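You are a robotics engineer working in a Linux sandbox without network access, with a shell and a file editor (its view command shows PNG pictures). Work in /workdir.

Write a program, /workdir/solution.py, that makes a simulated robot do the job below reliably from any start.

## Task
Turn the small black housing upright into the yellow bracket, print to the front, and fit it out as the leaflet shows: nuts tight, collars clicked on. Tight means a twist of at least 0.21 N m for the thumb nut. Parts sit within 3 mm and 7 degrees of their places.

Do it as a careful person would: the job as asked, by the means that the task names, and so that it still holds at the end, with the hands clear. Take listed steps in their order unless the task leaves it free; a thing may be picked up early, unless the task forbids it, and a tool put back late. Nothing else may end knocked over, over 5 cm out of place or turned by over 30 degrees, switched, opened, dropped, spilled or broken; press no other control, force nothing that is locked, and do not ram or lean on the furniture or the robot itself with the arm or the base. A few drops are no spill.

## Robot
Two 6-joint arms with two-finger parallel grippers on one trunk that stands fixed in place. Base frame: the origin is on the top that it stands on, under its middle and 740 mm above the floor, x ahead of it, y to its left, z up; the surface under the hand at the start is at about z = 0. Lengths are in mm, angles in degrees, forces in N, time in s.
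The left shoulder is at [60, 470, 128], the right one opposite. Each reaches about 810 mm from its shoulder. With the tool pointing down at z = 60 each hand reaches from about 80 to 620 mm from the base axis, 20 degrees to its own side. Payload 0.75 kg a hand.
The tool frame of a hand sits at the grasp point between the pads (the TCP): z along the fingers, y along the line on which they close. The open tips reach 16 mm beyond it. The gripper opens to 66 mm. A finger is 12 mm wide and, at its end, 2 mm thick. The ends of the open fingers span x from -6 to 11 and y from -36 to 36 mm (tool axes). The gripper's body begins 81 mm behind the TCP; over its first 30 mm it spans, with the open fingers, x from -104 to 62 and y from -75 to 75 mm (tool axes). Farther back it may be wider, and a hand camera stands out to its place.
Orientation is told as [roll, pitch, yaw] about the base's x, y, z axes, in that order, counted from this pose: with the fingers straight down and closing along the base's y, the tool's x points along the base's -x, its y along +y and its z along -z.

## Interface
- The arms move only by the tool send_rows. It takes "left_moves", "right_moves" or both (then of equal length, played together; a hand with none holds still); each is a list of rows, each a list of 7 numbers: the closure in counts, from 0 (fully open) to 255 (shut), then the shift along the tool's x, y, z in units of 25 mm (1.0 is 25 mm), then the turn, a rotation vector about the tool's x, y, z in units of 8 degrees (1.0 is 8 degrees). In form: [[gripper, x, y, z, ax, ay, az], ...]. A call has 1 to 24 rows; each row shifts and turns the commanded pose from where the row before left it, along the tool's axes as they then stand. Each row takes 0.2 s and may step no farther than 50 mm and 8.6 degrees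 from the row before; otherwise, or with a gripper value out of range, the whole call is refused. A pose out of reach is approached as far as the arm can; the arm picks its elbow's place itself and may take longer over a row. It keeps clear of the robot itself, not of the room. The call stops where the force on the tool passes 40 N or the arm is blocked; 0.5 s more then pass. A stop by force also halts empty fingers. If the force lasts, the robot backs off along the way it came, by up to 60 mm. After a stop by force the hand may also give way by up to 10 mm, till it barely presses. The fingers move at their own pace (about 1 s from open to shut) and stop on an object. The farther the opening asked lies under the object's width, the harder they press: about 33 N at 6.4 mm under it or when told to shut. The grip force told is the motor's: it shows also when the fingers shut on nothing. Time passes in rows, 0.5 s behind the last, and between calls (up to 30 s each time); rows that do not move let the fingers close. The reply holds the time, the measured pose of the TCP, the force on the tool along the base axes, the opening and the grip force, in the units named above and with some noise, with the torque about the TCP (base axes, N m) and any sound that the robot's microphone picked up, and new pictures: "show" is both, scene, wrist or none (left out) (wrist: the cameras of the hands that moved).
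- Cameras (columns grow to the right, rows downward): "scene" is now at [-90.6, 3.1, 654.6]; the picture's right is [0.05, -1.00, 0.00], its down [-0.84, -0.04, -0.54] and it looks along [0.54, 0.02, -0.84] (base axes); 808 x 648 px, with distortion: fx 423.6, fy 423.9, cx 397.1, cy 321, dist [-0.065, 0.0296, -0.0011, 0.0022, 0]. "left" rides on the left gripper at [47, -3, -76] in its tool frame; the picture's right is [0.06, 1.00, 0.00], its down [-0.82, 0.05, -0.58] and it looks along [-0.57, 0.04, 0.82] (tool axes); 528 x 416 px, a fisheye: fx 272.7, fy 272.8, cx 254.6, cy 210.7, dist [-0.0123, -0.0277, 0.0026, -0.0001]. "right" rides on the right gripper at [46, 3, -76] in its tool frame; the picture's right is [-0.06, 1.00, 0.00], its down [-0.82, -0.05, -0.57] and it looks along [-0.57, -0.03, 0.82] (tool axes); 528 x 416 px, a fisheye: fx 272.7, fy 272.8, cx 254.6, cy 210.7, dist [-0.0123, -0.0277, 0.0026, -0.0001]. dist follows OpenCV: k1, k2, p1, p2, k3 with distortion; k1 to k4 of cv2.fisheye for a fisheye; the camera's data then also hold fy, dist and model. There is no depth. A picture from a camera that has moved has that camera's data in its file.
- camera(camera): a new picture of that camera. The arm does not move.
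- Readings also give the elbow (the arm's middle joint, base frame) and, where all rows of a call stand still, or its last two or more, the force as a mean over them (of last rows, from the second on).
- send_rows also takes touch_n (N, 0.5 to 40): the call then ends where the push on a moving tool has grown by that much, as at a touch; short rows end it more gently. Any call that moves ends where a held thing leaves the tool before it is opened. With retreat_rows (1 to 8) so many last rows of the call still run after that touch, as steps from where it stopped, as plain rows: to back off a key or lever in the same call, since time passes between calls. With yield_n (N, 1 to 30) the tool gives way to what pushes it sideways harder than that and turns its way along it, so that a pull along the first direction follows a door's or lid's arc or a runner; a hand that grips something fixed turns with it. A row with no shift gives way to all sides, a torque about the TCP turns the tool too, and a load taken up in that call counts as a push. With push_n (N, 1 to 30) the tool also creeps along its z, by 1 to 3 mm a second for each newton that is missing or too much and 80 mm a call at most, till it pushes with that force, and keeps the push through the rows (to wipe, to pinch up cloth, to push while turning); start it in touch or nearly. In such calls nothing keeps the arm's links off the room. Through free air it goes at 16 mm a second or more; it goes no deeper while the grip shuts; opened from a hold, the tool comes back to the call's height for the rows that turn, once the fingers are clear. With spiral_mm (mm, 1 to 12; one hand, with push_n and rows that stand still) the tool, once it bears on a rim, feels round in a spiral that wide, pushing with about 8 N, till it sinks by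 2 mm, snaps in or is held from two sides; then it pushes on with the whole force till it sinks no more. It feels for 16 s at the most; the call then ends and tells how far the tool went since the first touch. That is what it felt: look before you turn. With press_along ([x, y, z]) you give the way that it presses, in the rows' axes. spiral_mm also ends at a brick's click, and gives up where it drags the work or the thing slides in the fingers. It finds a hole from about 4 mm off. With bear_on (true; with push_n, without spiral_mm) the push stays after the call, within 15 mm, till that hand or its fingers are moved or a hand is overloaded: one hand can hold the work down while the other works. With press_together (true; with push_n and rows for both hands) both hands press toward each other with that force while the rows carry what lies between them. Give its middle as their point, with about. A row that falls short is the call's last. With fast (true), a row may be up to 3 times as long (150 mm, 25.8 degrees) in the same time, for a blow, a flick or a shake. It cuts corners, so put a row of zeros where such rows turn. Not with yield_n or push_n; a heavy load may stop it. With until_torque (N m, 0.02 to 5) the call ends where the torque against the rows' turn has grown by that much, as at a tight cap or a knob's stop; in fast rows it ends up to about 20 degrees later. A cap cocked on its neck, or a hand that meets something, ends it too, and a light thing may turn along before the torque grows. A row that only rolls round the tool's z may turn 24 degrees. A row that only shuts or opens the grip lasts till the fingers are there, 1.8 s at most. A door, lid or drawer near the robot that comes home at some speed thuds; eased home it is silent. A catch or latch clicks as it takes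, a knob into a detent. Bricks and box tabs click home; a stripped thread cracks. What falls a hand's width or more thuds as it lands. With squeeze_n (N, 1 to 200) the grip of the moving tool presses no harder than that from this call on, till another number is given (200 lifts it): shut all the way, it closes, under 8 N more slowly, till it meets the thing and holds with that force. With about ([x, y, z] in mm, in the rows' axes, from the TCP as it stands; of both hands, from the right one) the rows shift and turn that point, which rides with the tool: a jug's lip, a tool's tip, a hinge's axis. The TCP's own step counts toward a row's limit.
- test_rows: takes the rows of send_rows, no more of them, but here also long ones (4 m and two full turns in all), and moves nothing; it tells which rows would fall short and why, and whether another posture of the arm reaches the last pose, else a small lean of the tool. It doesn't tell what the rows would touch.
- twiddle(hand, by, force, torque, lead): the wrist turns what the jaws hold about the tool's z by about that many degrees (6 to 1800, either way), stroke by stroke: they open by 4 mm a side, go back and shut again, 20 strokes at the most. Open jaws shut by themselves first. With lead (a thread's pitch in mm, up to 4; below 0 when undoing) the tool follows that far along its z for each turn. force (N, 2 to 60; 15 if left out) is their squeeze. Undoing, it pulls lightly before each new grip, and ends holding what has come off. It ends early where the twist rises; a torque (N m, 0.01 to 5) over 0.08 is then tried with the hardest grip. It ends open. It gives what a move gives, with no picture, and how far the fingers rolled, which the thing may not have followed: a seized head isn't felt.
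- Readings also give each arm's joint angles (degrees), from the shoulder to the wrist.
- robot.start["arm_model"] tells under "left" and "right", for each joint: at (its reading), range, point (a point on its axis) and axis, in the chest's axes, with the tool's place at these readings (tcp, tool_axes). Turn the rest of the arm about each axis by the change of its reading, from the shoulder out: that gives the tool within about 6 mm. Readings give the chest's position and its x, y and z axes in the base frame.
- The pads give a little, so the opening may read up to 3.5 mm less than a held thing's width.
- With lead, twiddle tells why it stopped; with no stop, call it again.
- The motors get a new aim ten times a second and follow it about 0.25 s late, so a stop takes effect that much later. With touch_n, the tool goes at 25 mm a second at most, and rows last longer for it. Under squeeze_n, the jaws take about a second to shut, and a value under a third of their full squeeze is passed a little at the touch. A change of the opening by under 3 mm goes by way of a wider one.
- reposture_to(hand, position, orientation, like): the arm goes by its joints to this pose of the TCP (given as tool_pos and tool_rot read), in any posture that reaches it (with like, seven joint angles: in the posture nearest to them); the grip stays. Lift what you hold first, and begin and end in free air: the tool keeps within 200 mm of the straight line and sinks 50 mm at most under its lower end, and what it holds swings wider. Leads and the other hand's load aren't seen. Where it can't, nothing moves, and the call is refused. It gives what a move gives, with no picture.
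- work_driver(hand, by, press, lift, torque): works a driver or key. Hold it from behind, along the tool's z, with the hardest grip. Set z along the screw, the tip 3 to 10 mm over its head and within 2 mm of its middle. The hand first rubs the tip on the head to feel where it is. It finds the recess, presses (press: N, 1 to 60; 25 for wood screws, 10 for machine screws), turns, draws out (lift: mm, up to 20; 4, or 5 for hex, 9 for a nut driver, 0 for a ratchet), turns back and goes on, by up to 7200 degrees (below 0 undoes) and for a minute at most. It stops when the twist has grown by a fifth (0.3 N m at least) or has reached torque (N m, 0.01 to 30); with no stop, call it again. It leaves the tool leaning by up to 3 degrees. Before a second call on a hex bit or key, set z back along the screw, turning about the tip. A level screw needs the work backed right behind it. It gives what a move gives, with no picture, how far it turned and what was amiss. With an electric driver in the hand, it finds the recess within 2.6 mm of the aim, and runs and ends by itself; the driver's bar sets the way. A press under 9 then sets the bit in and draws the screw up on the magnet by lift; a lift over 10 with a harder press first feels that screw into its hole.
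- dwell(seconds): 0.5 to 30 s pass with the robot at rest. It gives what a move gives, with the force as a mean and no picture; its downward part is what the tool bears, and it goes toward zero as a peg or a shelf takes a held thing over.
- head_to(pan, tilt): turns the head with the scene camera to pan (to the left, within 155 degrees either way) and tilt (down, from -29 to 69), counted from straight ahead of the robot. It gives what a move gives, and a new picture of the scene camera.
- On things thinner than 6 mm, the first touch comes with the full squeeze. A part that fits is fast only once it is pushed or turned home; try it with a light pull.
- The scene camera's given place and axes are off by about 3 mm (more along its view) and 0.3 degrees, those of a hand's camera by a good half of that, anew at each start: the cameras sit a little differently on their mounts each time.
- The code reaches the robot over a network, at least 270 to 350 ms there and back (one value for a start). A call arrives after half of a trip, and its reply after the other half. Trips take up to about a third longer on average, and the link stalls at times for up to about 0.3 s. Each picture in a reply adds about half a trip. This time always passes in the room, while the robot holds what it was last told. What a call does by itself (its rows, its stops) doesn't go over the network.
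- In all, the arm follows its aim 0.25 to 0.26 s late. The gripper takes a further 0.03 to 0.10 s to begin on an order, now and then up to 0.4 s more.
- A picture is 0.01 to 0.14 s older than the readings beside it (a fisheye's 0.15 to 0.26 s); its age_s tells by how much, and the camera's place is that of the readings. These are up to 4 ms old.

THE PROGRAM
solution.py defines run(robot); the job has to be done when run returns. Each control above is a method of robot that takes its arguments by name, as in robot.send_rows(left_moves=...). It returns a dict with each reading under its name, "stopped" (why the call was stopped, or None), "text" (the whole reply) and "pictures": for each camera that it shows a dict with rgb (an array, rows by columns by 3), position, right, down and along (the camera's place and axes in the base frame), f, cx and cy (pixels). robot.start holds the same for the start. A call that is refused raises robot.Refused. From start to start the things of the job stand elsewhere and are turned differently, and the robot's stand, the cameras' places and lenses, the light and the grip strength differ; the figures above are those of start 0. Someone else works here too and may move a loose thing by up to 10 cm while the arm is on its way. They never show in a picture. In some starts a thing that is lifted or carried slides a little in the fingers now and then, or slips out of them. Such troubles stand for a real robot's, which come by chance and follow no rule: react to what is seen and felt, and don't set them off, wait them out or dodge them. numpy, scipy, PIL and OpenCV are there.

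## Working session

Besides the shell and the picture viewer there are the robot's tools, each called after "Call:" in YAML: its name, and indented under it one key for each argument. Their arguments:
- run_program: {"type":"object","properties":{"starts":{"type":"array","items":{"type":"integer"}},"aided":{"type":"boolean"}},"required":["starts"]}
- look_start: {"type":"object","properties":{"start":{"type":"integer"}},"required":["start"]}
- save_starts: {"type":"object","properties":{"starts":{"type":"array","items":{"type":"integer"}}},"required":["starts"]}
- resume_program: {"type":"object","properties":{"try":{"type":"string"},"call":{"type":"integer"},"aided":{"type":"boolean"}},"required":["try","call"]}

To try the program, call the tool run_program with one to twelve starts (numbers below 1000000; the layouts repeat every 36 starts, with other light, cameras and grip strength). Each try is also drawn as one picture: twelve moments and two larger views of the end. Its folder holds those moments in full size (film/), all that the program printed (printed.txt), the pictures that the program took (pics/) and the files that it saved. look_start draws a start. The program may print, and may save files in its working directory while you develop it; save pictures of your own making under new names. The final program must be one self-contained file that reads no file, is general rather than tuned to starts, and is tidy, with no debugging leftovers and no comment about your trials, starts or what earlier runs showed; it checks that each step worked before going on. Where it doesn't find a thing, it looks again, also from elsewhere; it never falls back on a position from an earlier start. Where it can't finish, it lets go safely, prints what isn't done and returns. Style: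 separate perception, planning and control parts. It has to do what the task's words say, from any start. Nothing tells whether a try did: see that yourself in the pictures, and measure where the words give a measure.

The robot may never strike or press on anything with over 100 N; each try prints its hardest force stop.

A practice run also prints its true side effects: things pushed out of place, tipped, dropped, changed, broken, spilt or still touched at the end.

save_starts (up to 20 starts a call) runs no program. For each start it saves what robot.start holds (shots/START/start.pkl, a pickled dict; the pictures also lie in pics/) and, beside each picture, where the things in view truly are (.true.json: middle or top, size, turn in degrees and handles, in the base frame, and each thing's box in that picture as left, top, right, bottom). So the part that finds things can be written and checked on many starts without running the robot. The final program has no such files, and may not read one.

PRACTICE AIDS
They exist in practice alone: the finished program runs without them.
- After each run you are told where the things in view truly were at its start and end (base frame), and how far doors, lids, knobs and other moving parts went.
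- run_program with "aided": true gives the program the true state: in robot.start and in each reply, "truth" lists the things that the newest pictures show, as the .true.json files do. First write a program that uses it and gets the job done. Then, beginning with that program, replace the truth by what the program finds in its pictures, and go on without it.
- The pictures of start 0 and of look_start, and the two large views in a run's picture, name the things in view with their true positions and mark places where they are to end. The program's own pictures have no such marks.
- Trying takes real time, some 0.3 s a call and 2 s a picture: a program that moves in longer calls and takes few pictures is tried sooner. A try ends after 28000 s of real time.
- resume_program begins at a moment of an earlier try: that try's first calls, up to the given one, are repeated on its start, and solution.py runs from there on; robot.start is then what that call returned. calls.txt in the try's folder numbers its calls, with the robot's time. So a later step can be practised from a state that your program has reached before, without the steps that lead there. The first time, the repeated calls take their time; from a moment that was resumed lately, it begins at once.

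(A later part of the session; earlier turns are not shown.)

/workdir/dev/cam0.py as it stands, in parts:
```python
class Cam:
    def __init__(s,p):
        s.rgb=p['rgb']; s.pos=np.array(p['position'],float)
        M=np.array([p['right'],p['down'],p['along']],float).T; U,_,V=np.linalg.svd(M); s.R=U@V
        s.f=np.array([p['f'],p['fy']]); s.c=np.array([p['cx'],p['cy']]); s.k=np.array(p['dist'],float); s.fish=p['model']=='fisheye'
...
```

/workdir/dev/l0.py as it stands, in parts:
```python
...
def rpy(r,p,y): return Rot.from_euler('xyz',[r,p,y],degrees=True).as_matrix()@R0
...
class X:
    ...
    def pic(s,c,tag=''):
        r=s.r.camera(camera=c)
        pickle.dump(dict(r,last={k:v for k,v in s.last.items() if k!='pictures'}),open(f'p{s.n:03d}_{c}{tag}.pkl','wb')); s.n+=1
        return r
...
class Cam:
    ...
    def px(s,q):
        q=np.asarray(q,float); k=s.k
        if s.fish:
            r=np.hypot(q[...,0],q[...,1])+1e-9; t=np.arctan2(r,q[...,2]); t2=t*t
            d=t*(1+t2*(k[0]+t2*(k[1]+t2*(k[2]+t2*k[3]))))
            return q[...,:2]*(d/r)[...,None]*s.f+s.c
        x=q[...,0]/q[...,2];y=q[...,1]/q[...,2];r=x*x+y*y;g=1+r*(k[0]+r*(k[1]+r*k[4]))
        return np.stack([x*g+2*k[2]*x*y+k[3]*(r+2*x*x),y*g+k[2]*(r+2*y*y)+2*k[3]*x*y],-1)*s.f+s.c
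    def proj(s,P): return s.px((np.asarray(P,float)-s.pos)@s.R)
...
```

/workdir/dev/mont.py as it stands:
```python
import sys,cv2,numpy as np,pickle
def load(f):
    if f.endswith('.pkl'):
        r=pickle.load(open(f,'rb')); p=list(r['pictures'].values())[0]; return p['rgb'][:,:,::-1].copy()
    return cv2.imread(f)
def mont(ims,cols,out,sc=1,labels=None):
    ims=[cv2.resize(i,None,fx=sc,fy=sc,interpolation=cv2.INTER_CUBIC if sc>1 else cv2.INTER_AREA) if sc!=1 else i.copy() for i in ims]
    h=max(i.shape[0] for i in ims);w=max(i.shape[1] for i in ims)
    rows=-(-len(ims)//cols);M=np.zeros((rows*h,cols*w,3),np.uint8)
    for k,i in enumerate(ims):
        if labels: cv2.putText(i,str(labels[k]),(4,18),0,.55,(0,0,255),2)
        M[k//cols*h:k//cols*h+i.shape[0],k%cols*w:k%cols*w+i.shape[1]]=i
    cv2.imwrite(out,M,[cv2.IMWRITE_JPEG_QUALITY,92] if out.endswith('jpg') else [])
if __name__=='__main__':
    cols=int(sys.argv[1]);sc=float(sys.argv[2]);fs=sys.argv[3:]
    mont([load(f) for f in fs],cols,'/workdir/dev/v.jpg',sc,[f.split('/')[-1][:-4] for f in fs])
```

View /workdir/dev/v.jpg

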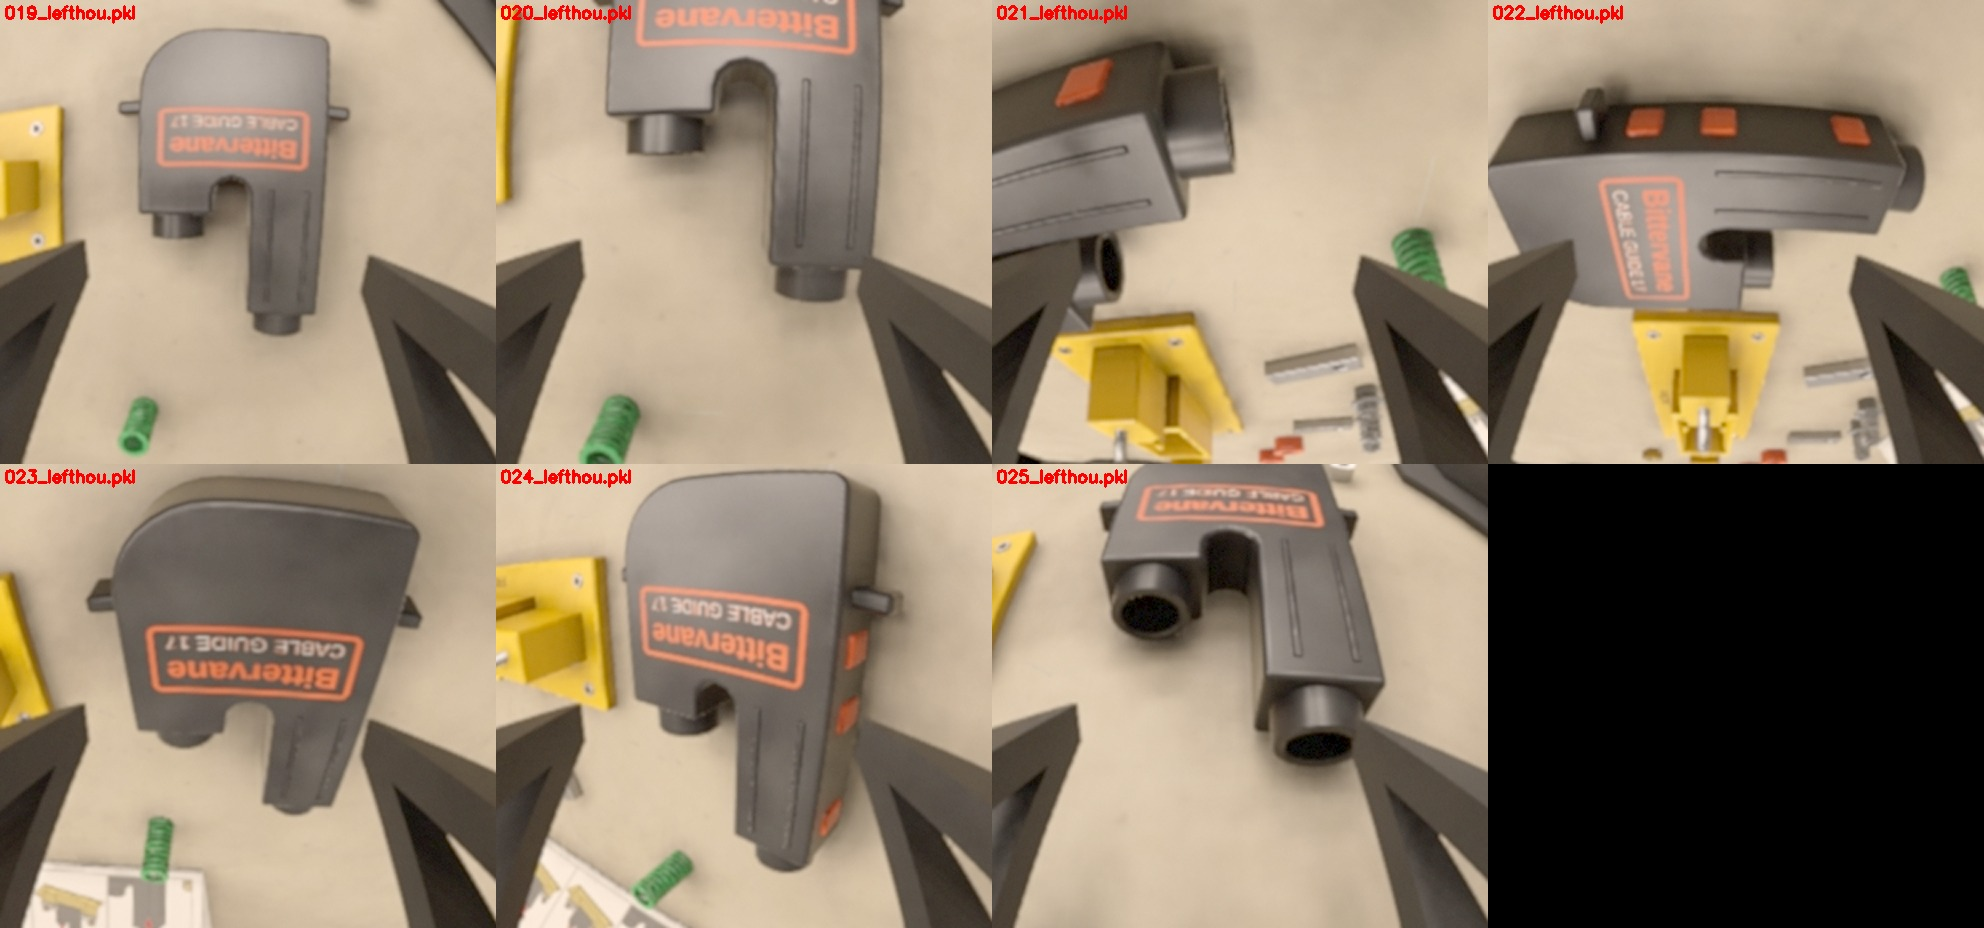

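View /workdir/dev/v2.jpg

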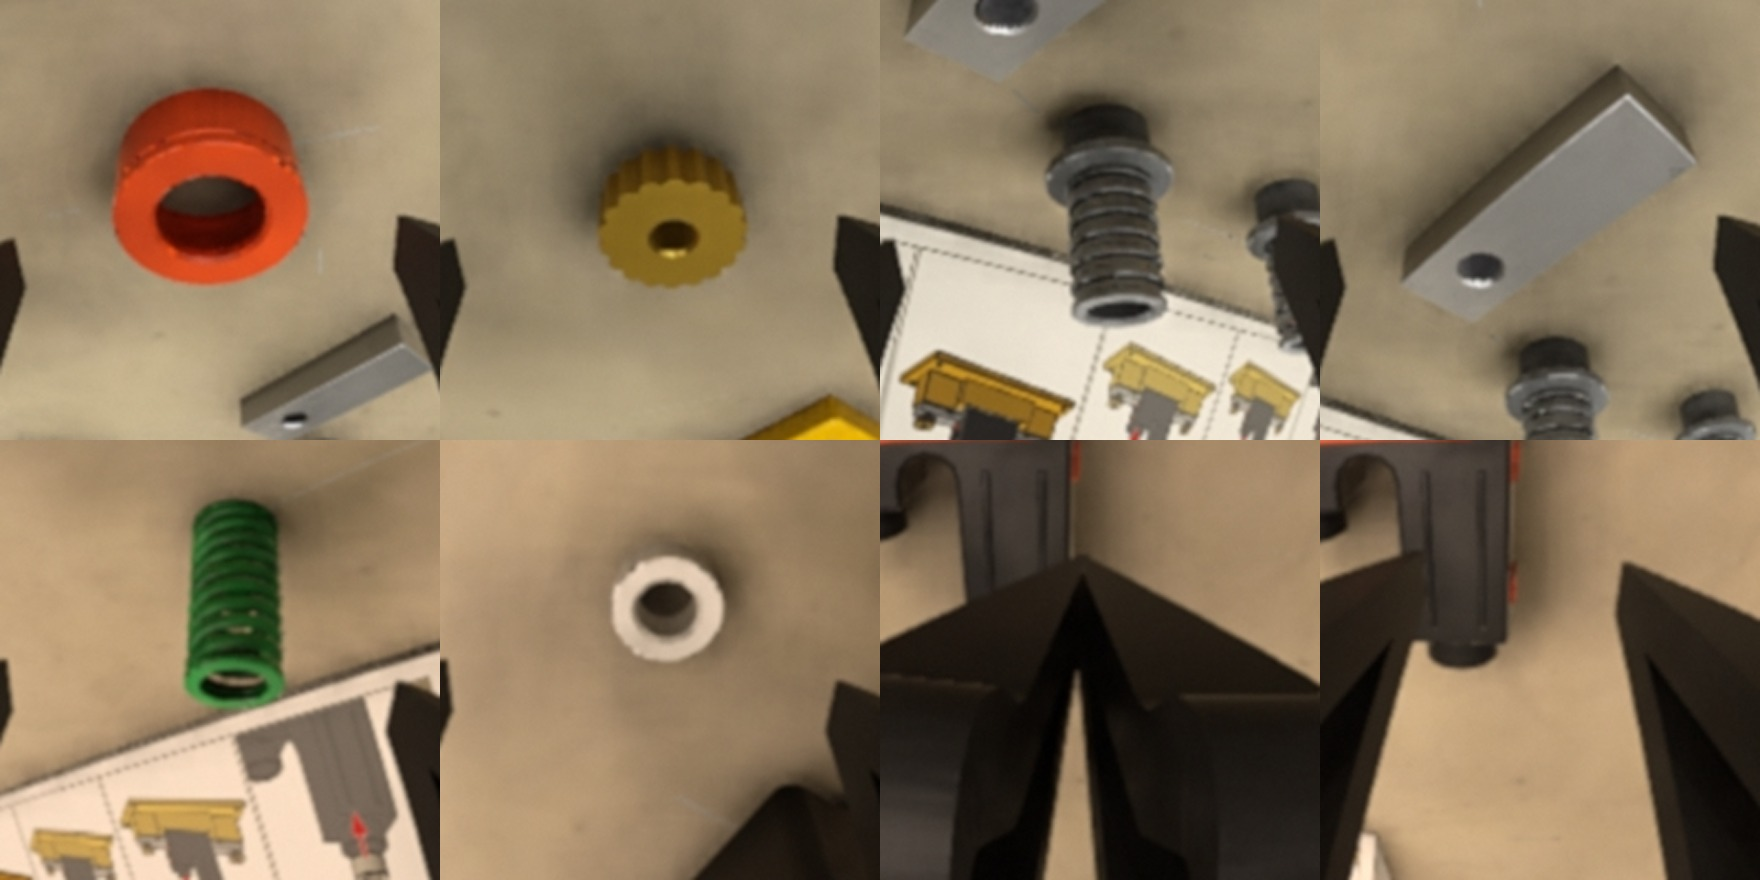

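```bash
cd /workdir; cat > dev/ba0.py <<'E'
exec(open('/workdir/dev/l0.py').read())
import glob
from scipy.optimize import least_squares
def L(i): 
    r=pickle.load(open(glob.glob(f'/workdir/runs/005_start24/p{i:03d}*.pkl')[0],'rb')); return Cam(list(r['pictures'].values())[0])
P=dict(W=50,L=130,T=8,sa=36,sb=118,pw=18,p0=68,p1=120,ph=55,sy=107,sh=85,ww=27,w0=53,w1=66,wh=45)
def pt(p,n,sx,sy):
    return {'base':(sx*p['W'],sy*p['L'],p['T']),'scr':(sx*p['sa'],sy*p['sb'],p['T']),'po':(sx*p['pw'],sy*p['p1'],p['ph']),'pi':(sx*p['pw'],sy*p['p0'],p['ph']),'pb':(sx*p['pw'],sy*p['p1'],p['T']),
     'st':(0,sy*p['sy'],p['sh']),'sb':(0,sy*p['sy'],p['ph']),'wo':(sx*p['ww'],sy*p['w1'],p['wh']),'wi':(sx*p['ww'],sy*p['w0'],p['wh'])}[n]
O={5:[('base',-1,-1,334,126),('base',-1,1,879,171),('base',1,-1,356,367),('scr',-1,-1,371,155),('scr',-1,1,867,192),('scr',1,-1,387,337),('scr',1,1,853,325),('po',-1,-1,349,221),('po',1,-1,351,321),('pi',-1,-1,541,208),('pi',1,-1,543,319),('st',0,-1,401,290),('wo',-1,-1,540,176),('wi',-1,-1,583,177),('wi',1,-1,581,333),('wo',1,-1,541,334)],
9:[('base',-1,-1,161,179),('base',-1,1,754,161),('scr',-1,-1,184,201),('scr',-1,1,732,185),('po',-1,-1,123,256),('po',1,-1,133,341),('po',-1,1,798,237),('pi',-1,1,672,226),('pi',-1,-1,258,237),('st',0,-1,112,311),('st',0,1,815,292),('wo',-1,-1,265,207),('wi',-1,-1,302,203),('wo',-1,1,657,194),('wi',-1,1,622,192)],
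7:[('base',1,-1,256,87),('base',-1,-1,604,56),('scr',1,-1,306,121),('scr',-1,-1,557,101),('scr',1,1,404,466),('scr',-1,1,520,461),('po',1,-1,356,188),('po',-1,-1,500,175),('pb',1,-1,376,102),('pb',-1,-1,488,96),('st',0,-1,435,352),('sb',0,-1,432,251)],
18:[('base',-1,-1,229,135),('base',-1,1,702,154),('scr',-1,-1,247,155),('scr',-1,1,682,174),('scr',1,1,668,298),('st',0,-1,206,228),('st',0,1,718,250),('po',-1,-1,204,193),('po',1,-1,205,256),('po',-1,1,721,215),('po',1,1,716,279)],
8:[('st',0,-1,421,18),('st',0,1,462,468),('scr',1,1,401,368),('scr',-1,1,516,361),('base',1,1,385,381),('base',-1,1,533,371),('po',1,1,435,436),('po',-1,1,489,432),('wi',1,-1,359,153),('wi',-1,-1,518,141)]}
cams={i:L(i) for i in O}; ks=list(P)
def res(x):
    p=dict(zip(ks,x)); r=[(p['L']-130)*100]
    for j,(i,o) in enumerate(O.items()):
        c=cams[i]; d=x[len(ks)+6*j:][:6]; R=Rot.from_rotvec(np.radians(d[3:])).as_matrix()@c.R
        X=np.array([pt(p,*a[:3]) for a in o])+[250,0,0]; uv=(np.array([a[3:] for a in o])+.5)/1.8-.5
        r+=list((c.px((X-c.pos-d[:3])@R)-uv).ravel())+list(d*.001)
    return np.array(r)
s=least_squares(res,np.r_[list(P.values()),np.zeros(6*len(O))],loss='soft_l1')
print({k:round(float(v),1) for k,v in zip(ks,s.x)},np.std(s.fun)); print(s.x[len(ks):].reshape(-1,6))
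E
python3 dev/ba0.py
```

```text
{'W': 48.0, 'L': 130.0, 'T': 13.3, 'sa': 35.5, 'sb': 116.5, 'pw': 14.9, 'p0': 63.8, 'p1': 118.5, 'ph': 59.3, 'sy': 100.6, 'sh': 89.2, 'ww': 24.3, 'w0': 50.0, 'w1': 62.7, 'wh': 52.0} 0.7436256857752189
[[ 0.25  0.8   2.49  0.94  2.5   0.85]
 [ 1.41 -5.01  0.68  1.57  2.66  1.27]
 [-1.31  2.5   1.39  0.45  1.45  0.79]
 [-9.6   1.01 -7.   -0.67 -0.75 -0.85]
 [-1.04  1.91  0.1   0.33  1.7   0.86]]
```

```bash
cd /workdir; python3 - <<E
import sys,glob; sys.path.insert(0,'dev')
from mont import *
g=lambda im:(255*(im/255.)**.5).astype('uint8')
ims=[]
for i in (27,29):
    im=g(load(glob.glob(f'runs/005_start24/p{i:03d}*.pkl')[0]))[120:]
    im=cv2.resize(im,None,fx=2.5,fy=2.5,interpolation=cv2.INTER_CUBIC)
    ims.append(im)
mont(ims,1,'dev/v.jpg',1)
E
```

```text
(no output)
```

View /workdir/dev/v.jpg

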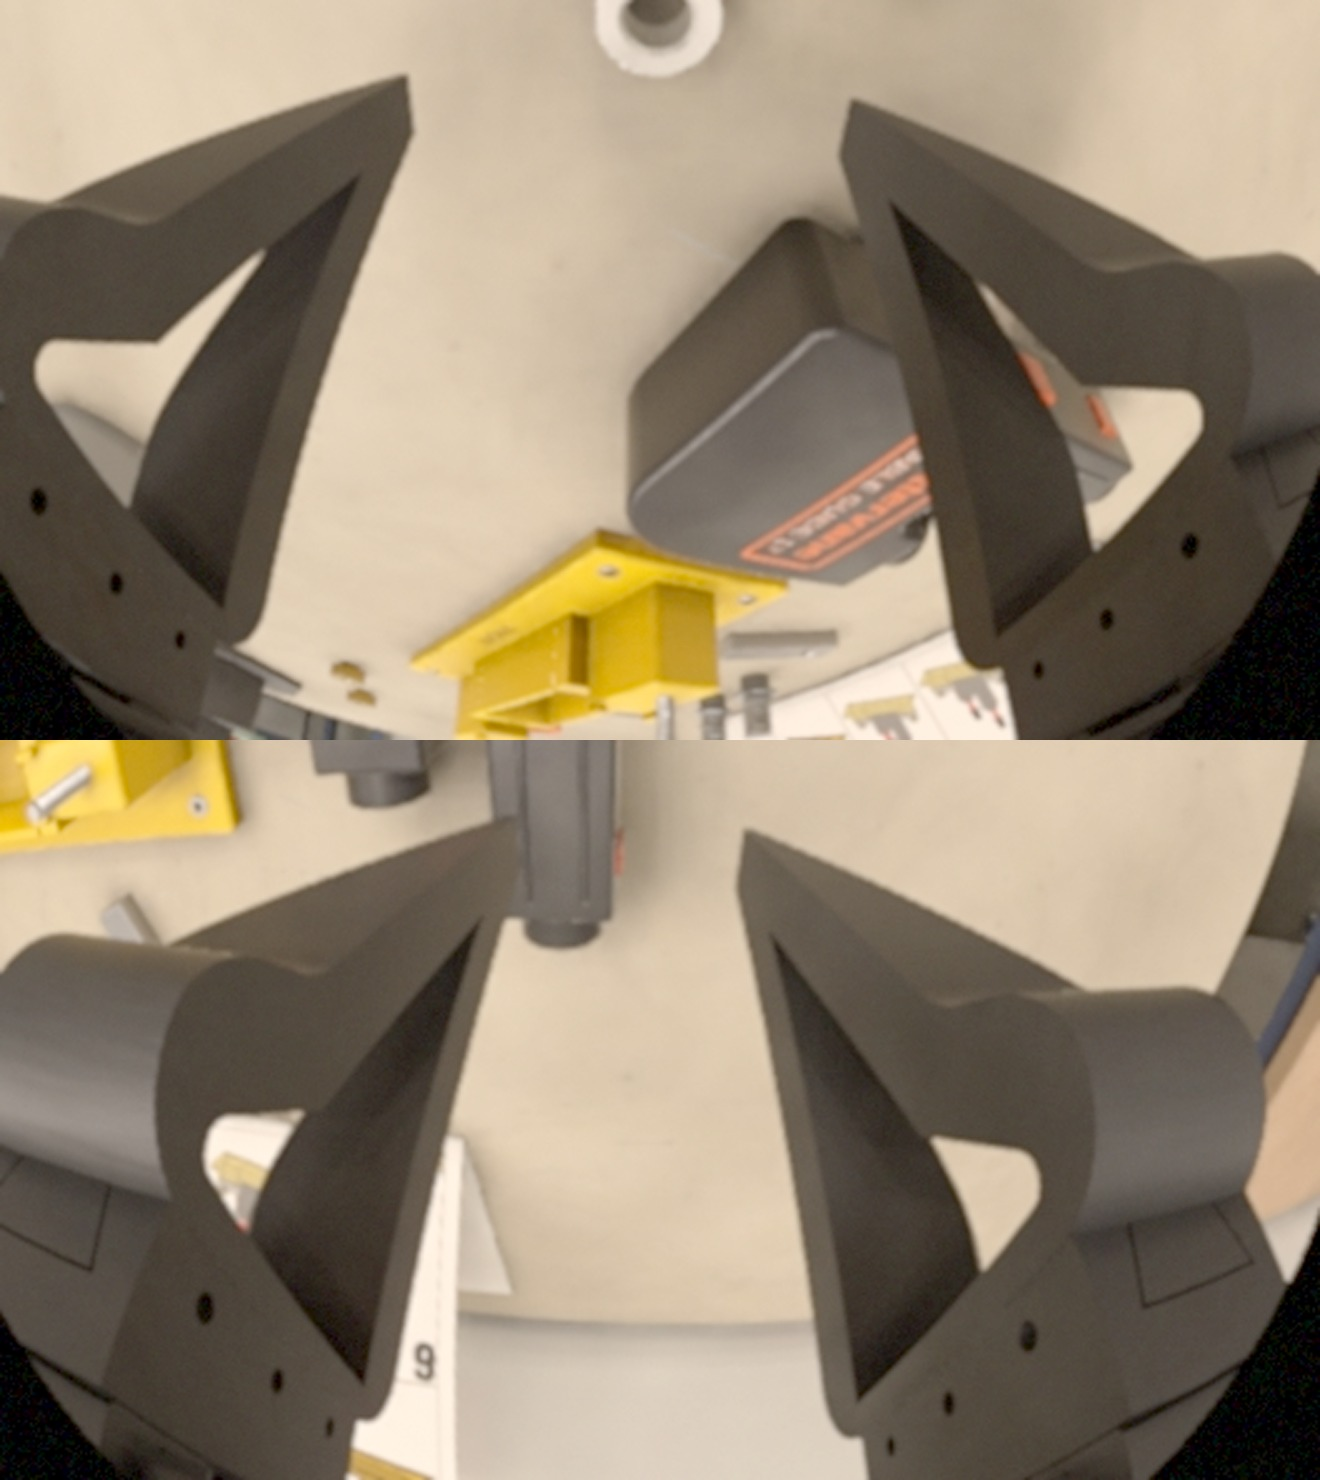

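```bash
cd /workdir; cat > dev/fing.py <<'E'
exec(open('/workdir/dev/l0.py').read())
import glob
from scipy.optimize import least_squares
r=pickle.load(open(glob.glob(f'/workdir/runs/005_start24/p027*.pkl')[0],'rb')); c=Cam(r['pictures']['left']); l=r['last']
p,R=np.array(l['left_tool_pos']),rpy(*l['left_tool_rot']); c.pos=R.T@(c.pos-p); c.R=R.T@c.R; print(c.pos,c.R)
U=lambda u,v:np.array([(u+.5)/2.5-.5,(v+.5)/2.5-.5+120])
F={'near':[(65.9,-1,406,75),(65.9,1,852,99),(32.9,1,746,89)],'far':[(65.9,-1,412,133),(65.9,1,840,157),(32.9,1,738,148)],
'inner':[(65.9,-1,265,605),(65.9,1,953,635),(32.9,-1,389,648),(32.9,1,826,665)],'hole':[(65.9,-1,38,500),(65.9,1,1190,545),(32.9,-1,205,567),(32.9,1,1028,596)],
'apex':[(65.9,-1,358,175),(65.9,1,890,200),(32.9,-1,476,183),(32.9,1,771,192)],'knee':[(65.9,-1,150,222),(65.9,1,1110,272),(32.9,-1,322,234),(32.9,1,942,266)],
'out':[(32.9,-1,172,203),(32.9,1,1075,250)],'cyl':[(32.9,-1,240,220),(32.9,1,1020,257),(65.9,-1,70,209),(65.9,1,1180,263)]}
for k,o in F.items():
    s=least_squares(lambda x:np.concatenate([c.proj([x[0],x[3]+sg*(w/2+x[1]),x[2]])-U(u,v) for w,sg,u,v in o]+[[x[3]*.3]]),[0,0,0,0]); print(k,s.x,s.fun)
E
python3 dev/fing.py
```

```text
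[ 46.02  -2.03 -75.37] [[ 0.06 -0.82 -0.57]
 [ 1.    0.05  0.03]
 [ 0.   -0.58  0.82]]
near [ 7.61  0.5  15.82 -0.95] [ 0.02  0.26  0.04 -0.25  0.   -0.01 -0.29]
far [-2.2   0.51 15.6  -0.92] [ 0.01  0.5   0.06 -0.61 -0.    0.1  -0.27]
inner [-27.73   7.65 -51.92  -0.91] [-1.11  3.34  0.15  1.6   0.53 -2.08 -0.12 -2.63 -0.27]
hole [ 11.42   7.9  -62.52  -0.91] [-0.03  0.38  0.04 -0.31 -0.16  0.24 -0.17 -0.33 -0.27]
apex [ 1.11  2.37 -2.5  -1.14] [-0.23  0.15 -0.26  0.46  0.27 -1.35  0.18  0.77 -0.34]
knee [ 19.49   5.19 -40.32  -0.52] [-0.74  1.01 -0.69 -1.04  0.43  0.61  0.51 -0.65 -0.15]
out [-18.55  72.78  16.74   0.  ] [-0.04  0.8   0.04 -0.82  0.  ]
cyl [ 24.34   7.49 -45.66  -0.9 ] [-0.1  -0.05 -0.11 -0.16  0.16  0.44  0.2  -0.2  -0.27]
```

```bash
mkdir -p /workdir/dev/src; cd /workdir/dev/src; cat > 00_head.py <<'E'
"""Assemble the cable guide: housing, toe clamps, thumb nuts, spring, slider, spouts and collars.

Lengths are in mm, angles in degrees, poses are 4 x 4 matrices in the base frame.
The file has four parts: geometry, perception, planning and control.
"""
import itertools
from dataclasses import dataclass, field

import cv2
import numpy as np
from scipy.spatial import ConvexHull
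from scipy.spatial.transform import Rotation

# ======================================================================================
# Geometry: poses and the shapes of the things
# ======================================================================================

UP = np.array([0.0, 0.0, 1.0])


def unit(v):
    v = np.asarray(v, float)
    return v / (np.linalg.norm(v, axis=-1, keepdims=True) + 1e-12)


def turn(vector):
    """Rotation matrix of a rotation vector."""
    return cv2.Rodrigues(np.radians(np.asarray(vector, float)))[0]


def turn_vector(matrix):
    return Rotation.from_matrix(matrix).as_rotvec(degrees=True)


def pose(position=(0, 0, 0), rotation=np.eye(3)):
    out = np.eye(4)
    out[:3, :3], out[:3, 3] = rotation, position
    return out


def inverse(frame):
    return pose(-frame[:3, :3].T @ frame[:3, 3], frame[:3, :3].T)


def carry(frame, points):
    """Points given in a frame, in the frame's parent."""
    return np.asarray(points, float) @ frame[:3, :3].T + frame[:3, 3]


def shifted(frame, by):
    return pose(frame[:3, 3] + by, frame[:3, :3])


def nudge(step, pivot):
    """Rigid motion of a shift step[:3] and a turn step[3:] about a pivot."""
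    rotation = turn(step[3:])
    return pose(pivot + step[:3] - rotation @ pivot, rotation)


def difference(goal, start):
    """Shift and turn, along the base axes, that lead from one pose to another."""
    return np.r_[goal[:3, 3] - start[:3, 3], turn_vector(goal[:3, :3] @ start[:3, :3].T)]


def displaced(frame, step):
    return pose(frame[:3, 3] + step[:3], turn(step[3:]) @ frame[:3, :3])


def heading(vector):
    return float(np.degrees(np.arctan2(vector[1], vector[0])))


def angle_between(a, b):
    return float(np.degrees(np.arccos(np.clip(unit(a) @ unit(b), -1, 1))))


def wrapped(angle):
    return (angle + 180) % 360 - 180


E
cat > 10_shapes.py <<'E'
# Typical colours of the surfaces. Only their differences across an edge are used.
COLOURS = {
    'table': (175, 163, 138), 'shade': (80, 72, 56), 'hole': (35, 33, 30), 'finger': (26, 24, 22),
    'yellow': (205, 165, 20), 'yellow side': (150, 110, 12),
    'black': (55, 55, 58), 'black side': (28, 27, 26),
    'orange': (215, 70, 32), 'orange side': (140, 42, 18),
    'brass': (180, 150, 55), 'brass side': (105, 78, 22),
    'green': (50, 140, 65), 'green side': (28, 80, 34),
    'white': (235, 230, 222), 'white side': (165, 160, 148),
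    'steel': (150, 150, 152), 'steel side': (105, 103, 98),
    'grey': (125, 127, 133), 'grey side': (66, 66, 66),
}
SURFACE = {name: index for index, name in enumerate(COLOURS)}


class Solid:
    """Convex body between two matching outlines; the faces that look along `face` have the colour `top`."""

    def __init__(self, lower, upper, top, side=None, face=UP):
        lower, upper = np.asarray(lower, float), np.asarray(upper, float)
        self.corners = np.vstack([lower, upper])
        planes = np.unique(np.round(ConvexHull(self.corners).equations, 6), axis=0)
        self.normals, self.offsets = planes[:, :3], planes[:, 3]
        side = side or (top + ' side' if top + ' side' in SURFACE else top)
        self.surfaces = np.where(self.normals @ face > 0.6, SURFACE[top], SURFACE[side])
        self.edges = [(a, b) for ring in (lower, upper) for a, b in zip(ring, np.roll(ring, 1, 0))]
        self.edges += list(zip(lower, upper))
        self.centre = (self.corners.min(0) + self.corners.max(0)) / 2
        self.radius = np.linalg.norm(self.corners - self.centre, axis=1).max()

    def cast(self, origin, rays):
        """Indices of the rays that hit, with the distance and the surface met."""
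        to_centre = self.centre - origin
        near = np.flatnonzero((rays @ to_centre) ** 2 > to_centre @ to_centre - self.radius ** 2)
        slope = rays[near] @ self.normals.T
        reach = -(self.normals @ origin + self.offsets) / np.where(np.abs(slope) < 1e-9, 1e-9, slope)
        entry = np.where(slope < -1e-9, reach, -np.inf)
        depth = entry.max(1)
        hit = (depth > 0) & (depth < np.where(slope >= -1e-9, reach, np.inf).min(1))
        return near[hit], depth[hit], self.surfaces[entry[hit].argmax(1)]

    def distance(self, points):
        """A lower bound of the distance to points, negative inside."""
        return (points @ self.normals.T + self.offsets).max(1)


class Shape:
    """Union of solids, with sample points along their edges."""

    def __init__(self, solids, spacing):
        self.solids = solids
        points, tangents = [], []
        for a, b in (edge for solid in solids for edge in solid.edges):
            length = np.linalg.norm(b - a)
            if length > 0.3:
                count = max(1, round(length / spacing))
                points.append(a + np.outer((np.arange(count) + 0.5) / count, b - a))
                tangents.append(np.tile((b - a) / length, (count, 1)))
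        self.points, self.tangents = np.vstack(points), np.vstack(tangents)


def prism(outline, low, high, top, side=None):
    return Solid([(x, y, low) for x, y in outline], [(x, y, high) for x, y in outline], top, side)


def rectangle(x0, x1, y0, y1):
    return [(x0, y0), (x1, y0), (x1, y1), (x0, y1)]


def arc(x, y, radius, start=0, end=360, count=32):
    angles = np.radians(np.linspace(start, end, count, endpoint=end - start < 360))
    return list(zip(x + radius * np.cos(angles), y + radius * np.sin(angles)))


def cylinder(radius, low, high, top, side=None, y=0.0, x=0.0):
    return prism(arc(x, y, radius, count=32 if radius > 6 else 16), low, high, top, side)


def spot(radius, height, colour, y=0.0, x=0.0):
    """A round mark on a top face, such as the mouth of a hole."""
    return cylinder(radius, height - 0.1, height + radius * 0.002 + 0.02 / radius, colour, colour, y, x)


def slab(outline, front, back, top, side=None):
    """Prism along x with an outline in y and z; the face to the front has the colour `top`."""
    return Solid([(front, y, z) for y, z in outline], [(back, y, z) for y, z in outline], top, side, (-1, 0, 0))


E
cat > 20_vision.py <<'E'
# ======================================================================================
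# Perception
# ======================================================================================

def tone(rgb):
    """Brightness and two colour axes, logarithmic so that differences ignore exposure and colour cast."""
    r, g, b = np.moveaxis(np.log(np.asarray(rgb, np.float32) + 10), -1, 0)
    return np.stack([0.35 * (0.4 * r + 0.5 * g + 0.1 * b), r - g, 0.8 * (0.3 * r + 0.7 * g - b)], -1)


TONES = tone(list(COLOURS.values()))


class Picture:
    """A camera picture with its lens and its pose."""

    def __init__(self, data):
        self.rgb = np.asarray(data['rgb'])
        left, _, right = np.linalg.svd(np.column_stack([data['right'], data['down'], data['along']]))
        self.pose = pose(data['position'], left @ right)
        self.focal = np.array([data['f'], data.get('fy', data['f'])])
        self.middle = np.array([data['cx'], data['cy']])
        self.k = np.r_[data.get('dist', ()), np.zeros(5)]
        self.fisheye = data.get('model') == 'fisheye'
        self.smooth = cv2.GaussianBlur(self.rgb.astype(np.float32), (0, 0), 0.6)
        self.tone = tone(self.smooth)

    def project(self, points):
        local = carry(inverse(self.pose), points)
        k = self.k
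        if self.fisheye:
            off_axis = np.hypot(local[..., 0], local[..., 1]) + 1e-9
            angle = np.minimum(np.arctan2(off_axis, local[..., 2]), 1.5)
            return local[..., :2] * (angle * self._bulge(angle) / off_axis)[..., None] * self.focal + self.middle
        return self._distort(local[..., :2] / np.maximum(local[..., 2:], 1.0)) * self.focal + self.middle

    def _bulge(self, angle):
        return np.polyval([*self.k[3::-1], 1.0], angle ** 2)

    def _distort(self, flat):
        k1, k2, p1, p2, k3 = self.k[:5]
        x, y = flat[..., 0], flat[..., 1]
        r2 = x * x + y * y
        gain = 1 + r2 * (k1 + r2 * (k2 + r2 * k3))
        return np.stack([x * gain + 2 * p1 * x * y + p2 * (r2 + 2 * x * x),
                         y * gain + p1 * (r2 + 2 * y * y) + 2 * p2 * x * y], -1)

    def rays(self, pixels):
        seen = (np.asarray(pixels, float) - self.middle) / self.focal
        if self.fisheye:
            radius = np.linalg.norm(seen, axis=-1, keepdims=True) + 1e-9
            angle = radius
            for _ in range(12):
                angle = np.minimum(radius / self._bulge(angle), 1.5)
            local = np.concatenate([seen / radius * np.sin(angle), np.cos(angle)], -1)
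        else:
            flat = seen
            for _ in range(8):
                flat = flat + seen - self._distort(flat)
            local = unit(np.concatenate([flat, np.ones_like(flat[..., :1])], -1))
        return local @ self.pose[:3, :3].T

    def on_plane(self, pixels, height):
        rays, eye = self.rays(pixels), self.pose[:3, 3]
        return eye + rays * ((height - eye[2]) / rays[..., 2:])

    def shows(self, pixels, margin=4):
        height, width = self.rgb.shape[:2]
        inside = np.all((pixels > margin) & (pixels < np.array([width, height]) - 1 - margin), -1)
        if self.fisheye:
            inside &= np.linalg.norm((pixels - self.middle) / self.focal, axis=-1) < 0.92
        return inside

    @staticmethod
    def sample(image, pixels):
        grid = np.asarray(pixels, np.float32)
        return cv2.remap(image, grid[..., 0], grid[..., 1], cv2.INTER_LINEAR, borderMode=cv2.BORDER_REPLICATE)


def surfaces_met(eye, rays, bodies):
    """The surface that each ray meets first, and the index of its body (-1 for the table)."""
    depth = np.full(len(rays), np.inf)
    surface = np.full(len(rays), SURFACE['table'])
    owner = np.full(len(rays), -1)
    for number, (shape, frame) in enumerate(bodies):
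        origin, local = carry(inverse(frame), eye), rays @ frame[:3, :3]
        for solid in shape.solids:
            index, distance, met = solid.cast(origin, local)
            nearer = distance < depth[index]
            index = index[nearer]
            depth[index], surface[index], owner[index] = distance[nearer], met[nearer], number
    return surface, owner


@dataclass
class Outline:
    """Edge points that should be visible, with their picture normals and the change of tone across them."""
    points: np.ndarray
    normals: np.ndarray
    change: np.ndarray
    body: np.ndarray


def visible_outline(picture, bodies, others, clear=3.0):
    """The edges of `bodies` that part two different surfaces, as far as no other body hides them."""
    points = np.vstack([carry(frame, shape.points) for shape, frame in bodies])
    tangents = np.vstack([shape.tangents @ frame[:3, :3].T for shape, frame in bodies])
    body = np.concatenate([np.full(len(shape.points), n) for n, (shape, _) in enumerate(bodies)])
    pixels = picture.project(points)
    along = picture.project(points + 0.5 * tangents) - pixels
    normals = unit(along) @ np.array([[0.0, 1.0], [-1.0, 0.0]])
    eye, everything = picture.pose[:3, 3], list(bodies) + list(others)

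    def probe(index, offsets):
        spots = pixels[index] + np.multiply.outer(offsets, normals[index])
        surface, owner = surfaces_met(eye, picture.rays(spots.reshape(-1, 2)), everything)
        return surface.reshape(len(offsets), -1), owner.reshape(len(offsets), -1)

    keep = np.flatnonzero(picture.shows(pixels) & (np.linalg.norm(along, axis=1) > 0.05))
    close, owner = probe(keep, [-0.03, 0.03])
    parts = (close[0] != close[1]) & np.any(owner == body[keep], 0)
    keep, close = keep[parts], close[:, parts]
    wide, _ = probe(keep, [-1.2, 1.2, -clear, clear])
    plain = np.all(wide[:2] == close, 0)
    plain &= np.all(wide != SURFACE['finger'], 0) | np.any(close == SURFACE['finger'], 0) & (clear == 0)
    keep, close = keep[plain], close[:, plain]
    return Outline(points[keep], normals[keep], unit(TONES[close[1]] - TONES[close[0]]), body[keep])


def edge_strength(picture, spots, normals, change, span):
    """How well the picture changes at `spots` (point, trial, 2) in the way that each edge should."""
    step = span * normals[:, None, :]
    contrast = np.linalg.norm(picture.sample(picture.smooth, spots + step)
                              - picture.sample(picture.smooth, spots - step), axis=-1)
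    step = max(span, 1.5) * normals[:, None, :]
    seen = picture.sample(picture.tone, spots + step) - picture.sample(picture.tone, spots - step)
    agreement = np.einsum('ntc,nc->nt', unit(seen), change)
    return contrast, np.clip(1.6 * agreement - 0.2, 0, 1)


def best_shift(picture, outline, reach):
    """The shift of the whole outline, in pixels, that lays it best on the picture's edges."""
    pick = np.linspace(0, len(outline.points) - 1, min(len(outline.points), 160)).astype(int)
    steps = np.arange(-reach, reach + 0.1, 2.0 if reach > 12 else 1.0)
    shifts = np.stack(np.meshgrid(steps, steps), -1).reshape(-1, 2)
    spots = picture.project(outline.points[pick])[:, None, :] + shifts
    contrast, agreement = edge_strength(picture, spots, outline.normals[pick], outline.change[pick], 2.5)
    score = (agreement * contrast / (contrast + 40)).mean(0)
    return shifts[np.argmax(score * (1 - 0.15 * (shifts ** 2).sum(1) / reach ** 2))]


def nearest_edges(picture, pixels, outline, reach):
    """For each outline point, the offset of its edge along the normal and that edge's weight."""
    offsets = np.arange(-reach - 0.5, reach + 0.6, 0.5)
    spots = pixels[:, None, :] + offsets[:, None] * outline.normals[:, None, :]
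    contrast, agreement = edge_strength(picture, spots, outline.normals, outline.change, 0.8)
    before, here, after = contrast[:, :-2], contrast[:, 1:-1], contrast[:, 2:]
    quality = ((here >= before) & (here > after)) * agreement[:, 1:-1] * here ** 2 / (here ** 2 + 12 ** 2)
    best = np.argmax(quality * here ** 0.3 * np.exp(-0.4 * (offsets[1:-1] / reach) ** 2), 1)
    row = np.arange(len(best))
    before, here, after = before[row, best], here[row, best], after[row, best]
    fine = 0.25 * (after - before) / np.maximum(2 * here - before - after, 1e-6)
    return offsets[1:-1][best] + np.clip(fine, -0.25, 0.25), quality[row, best]


@dataclass
class Fit:
    motion: np.ndarray       # takes the bodies from where they were thought to be to where they are seen
    score: float             # share of the expected edges that the picture shows
    count: int               # number of expected edge points
    information: np.ndarray  # what the edges tell of the shift and turn about the pivot
    step: np.ndarray         # the motion as a shift and a turn about the pivot


def fit_edges(picture, bodies, others, pivot, spread, search=0, reaches=(6, 4, 2.5, 2), clear=3.0):
    """Moves the bodies, as one, onto their edges in the picture.

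    `spread` is the prior uncertainty of the shift and of the turn about `pivot`, `search` how many
    pixels off the bodies may be at first.
    """
    pivot = np.asarray(pivot, float)
    prior = np.diag(np.asarray(spread, float) ** -2.0)
    step, information, score, count = np.zeros(6), np.zeros((6, 6)), 0.0, 0

    def pixels_and_slopes(points):
        here = picture.project(carry(nudge(step, pivot), points))
        return here, np.stack([(picture.project(carry(nudge(step + 0.01 * axis, pivot), points)) - here) / 0.01
                               for axis in np.eye(6)], -1)

    for reach in ([None] if search else []) + list(reaches):
        motion = nudge(step, pivot)
        outline = visible_outline(picture, [(shape, motion @ frame) for shape, frame in bodies], others, clear)
        count = len(outline.points)
        if count < 10:
            return Fit(motion, 0.0, count, np.zeros((6, 6)), step)
        points = carry(inverse(motion), outline.points)
        pixels, slopes = pixels_and_slopes(points)
        if reach is None:
            slopes = slopes.reshape(-1, 6)
            wanted = np.tile(best_shift(picture, outline, search), count)
            step = step + np.linalg.solve(slopes.T @ slopes / count + prior, slopes.T @ wanted / count)
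            continue
        offsets, quality = nearest_edges(picture, pixels, outline, reach)
        slopes = np.einsum('nc,ncp->np', outline.normals, slopes)
        change = np.zeros(6)
        for width in np.geomspace(reach, max(0.6, reach / 5), 6):
            weights = quality / (1 + ((offsets - slopes @ change) / width) ** 2) ** 2
            weights *= min(1.0, 100 / count) / max(0.5, width) ** 2
            information = slopes.T @ (weights[:, None] * slopes)
            change = np.linalg.solve(information + prior, slopes.T @ (weights * offsets) - prior @ step)
        step = step + change
        score = float(np.mean(np.minimum(1, 2 * quality) * (np.abs(offsets - slopes @ change) < 1.2)))
    return Fit(nudge(step, pivot), score, count, information, step)


E
cat > ../models.py <<'E'
def bracket(p):
    S=[prism(rectangle(-p['W'],p['W'],-p['L'],p['L']),0,p['T'],'yellow')]
    for s in(-1,1):
        S.append(prism(rectangle(-p['pw'],p['pw'],s*p['p0'],s*p['p1']),p['T'],p['ph'],'yellow'))
        S.append(prism(rectangle(-p['ww'],p['ww'],s*p['w0'],s*p['w1']),p['T'],p['wh'],'yellow'))
        S.append(prism(rectangle(s*p['wi'],s*p['ww'],-p['w0'],p['w0']),p['T'],p['wh2'],'yellow'))
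        S.append(cylinder(p['sr'],p['ph'],p['sh'],'steel',y=s*p['sy']))
        for t in(-1,1):
            S.append(spot(p['scr'],p['T'],'steel',s*p['sb'],t*p['sa']))
            S.append(prism(rectangle(t*p['g0'],t*p['g1'],s*p['gy0'],s*p['gy1']),p['ph'],p['gh'],'yellow'))
    return Shape(S,4)
PB=dict(W=49.5,L=134,T=12,sa=36.6,sb=120,pw=15.4,p0=65.8,p1=122,ph=60,sy=103.7,sh=91,ww=25,w0=51.5,w1=64.6,wh=52,wh2=52,wi=20,sr=4,scr=4.5,g0=12,g1=15,gy0=67,gy1=77,gh=64)
def fingers(p,w):
    S=[]
    for s in(-1,1):
        y=lambda v:s*(w/2+v)
        S.append(Solid([(p['n'],y(p['y0']),16),(p['f'],y(p['y0']),16),(p['f'],y(2.2),16),(p['n'],y(2.2),16)],
                       [(p['nx'],y(5),-45),(p['fx'],y(p['fy']),-45),(p['fx'],y(p['oy']),-45),(p['nx'],y(p['oy']),-45)],'finger'))
        S.append(prism(rectangle(-25,25,y(7.5),y(45)),-75,-45,'finger'))
    return Shape(S,3)
PF=dict(n=7.6,f=-2.2,y0=.5,nx=20,fx=-25,fy=7,oy=25)
E
cat > ../tools.py <<'E'
import glob,pickle,sys,json,time
sys.path.insert(0,'/workdir/dev')
from mont import mont
np.set_printoptions(suppress=True,precision=2,linewidth=170)
TOOL_DOWN=np.diag([-1.,1.,-1.])
def toolpose(l,h): return pose(l[h+'_tool_pos'],Rotation.from_euler('xyz',l[h+'_tool_rot'],degrees=True).as_matrix()@TOOL_DOWN)
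def LP(run,i):
    r=pickle.load(open(glob.glob(f'/workdir/runs/{run}*/p{i:03d}*.pkl')[0],'rb')); h=list(r['pictures'])[0]
    p=Picture(r['pictures'][h]); p.hand=h; p.last=r['last']; p.truth=r.get('truth')
    if h!='scene': p.tool=toolpose(p.last,h); p.width=p.last[h+'_width']
    return p
def draw(pic,groups,sc=2,box=None,gamma=1):
    im=cv2.resize((255*(pic.rgb[:,:,::-1]/255.)**gamma).astype('uint8'),None,fx=sc,fy=sc,interpolation=cv2.INTER_CUBIC)
    for bodies,others,*kw in groups:
        o=visible_outline(pic,bodies,others,*kw)
        if len(o.points)==0: continue
        px=pic.project(o.points); off,q=nearest_edges(pic,px,o,2)
        for (u,v),a,b in zip(px,off,q):
            cv2.circle(im,(int(((u+.5)*sc-.5)*16),int(((v+.5)*sc-.5)*16)),14,(255,255,0) if abs(a)<1.2 and b>.25 else (255,0,255),-1,cv2.LINE_AA,4)
    if box: im=im[int(box[1]*sc):int(box[3]*sc),int(box[0]*sc):int(box[2]*sc)]
    return im
E
cat > ../pre.py <<'E'
import glob as _g
for _f in sorted(_g.glob('/workdir/dev/src/*.py')): exec(compile(open(_f).read(),_f,'exec'))
exec(open('/workdir/dev/tools.py').read())
E
cd ..; cat > t1.py <<'E'
exec(open('/workdir/dev/pre.py').read()); exec(open('/workdir/dev/models.py').read())
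B=bracket(PB); ims=[]
for i in (0,5,6,7,8,9,10,15,16,17,18):
    p=LP('005',i); t=time.time()
    oth=[(fingers(PF,p.width),p.tool)] if p.hand!='scene' else []
    bod=[(B,pose([250,0,0]))]
    f=fit_edges(p,bod,oth,p.pose[:3,3],[6,6,6,3,3,3],search=30,reaches=(10,6,4,2.5,2))
    print(i,f.step,round(f.score,2),f.count,round(time.time()-t,2))
    if i in(5,7,9,16): ims.append(draw(p,[([(B,f.motion@bod[0][1])],oth),(oth,[],0)],1.8,(0,0,528,300)))
mont(ims,2,'/workdir/dev/v.jpg')
E
python3 t1.py
```

```text
0 [ 2.29 -0.52 -0.46  0.06 -0.48  0.02] 0.54 633 0.24
5 [ 1.72  2.01 -5.36 -1.15 -2.08 -0.85] 0.65 413 0.3
6 [ 0.94  4.6  -4.02  0.06 -2.88  0.14] 0.49 341 0.2
7 [ 2.35  3.36 -2.38 -0.91 -1.25 -0.56] 0.56 576 0.27
8 [ 1.4   1.6  -2.22 -0.63 -1.64 -0.87] 0.52 414 0.21
9 [ 0.3   3.64 -5.71 -1.43 -2.24 -1.32] 0.51 437 0.24
10 [ 0.43  1.49 -5.3  -0.79 -2.02 -1.94] 0.55 491 0.3
15 [ 7.02  1.67 -0.99  0.48  0.33  1.2 ] 0.52 397 0.21
16 [ 6.84  4.14 -0.67  0.66  1.34  1.25] 0.53 572 0.35
17 [ 5.65  5.68 -0.98  0.54  0.98  1.15] 0.57 405 0.24
18 [11.11 -0.83 -0.2   0.69  1.05  0.78] 0.5 502 0.26
```

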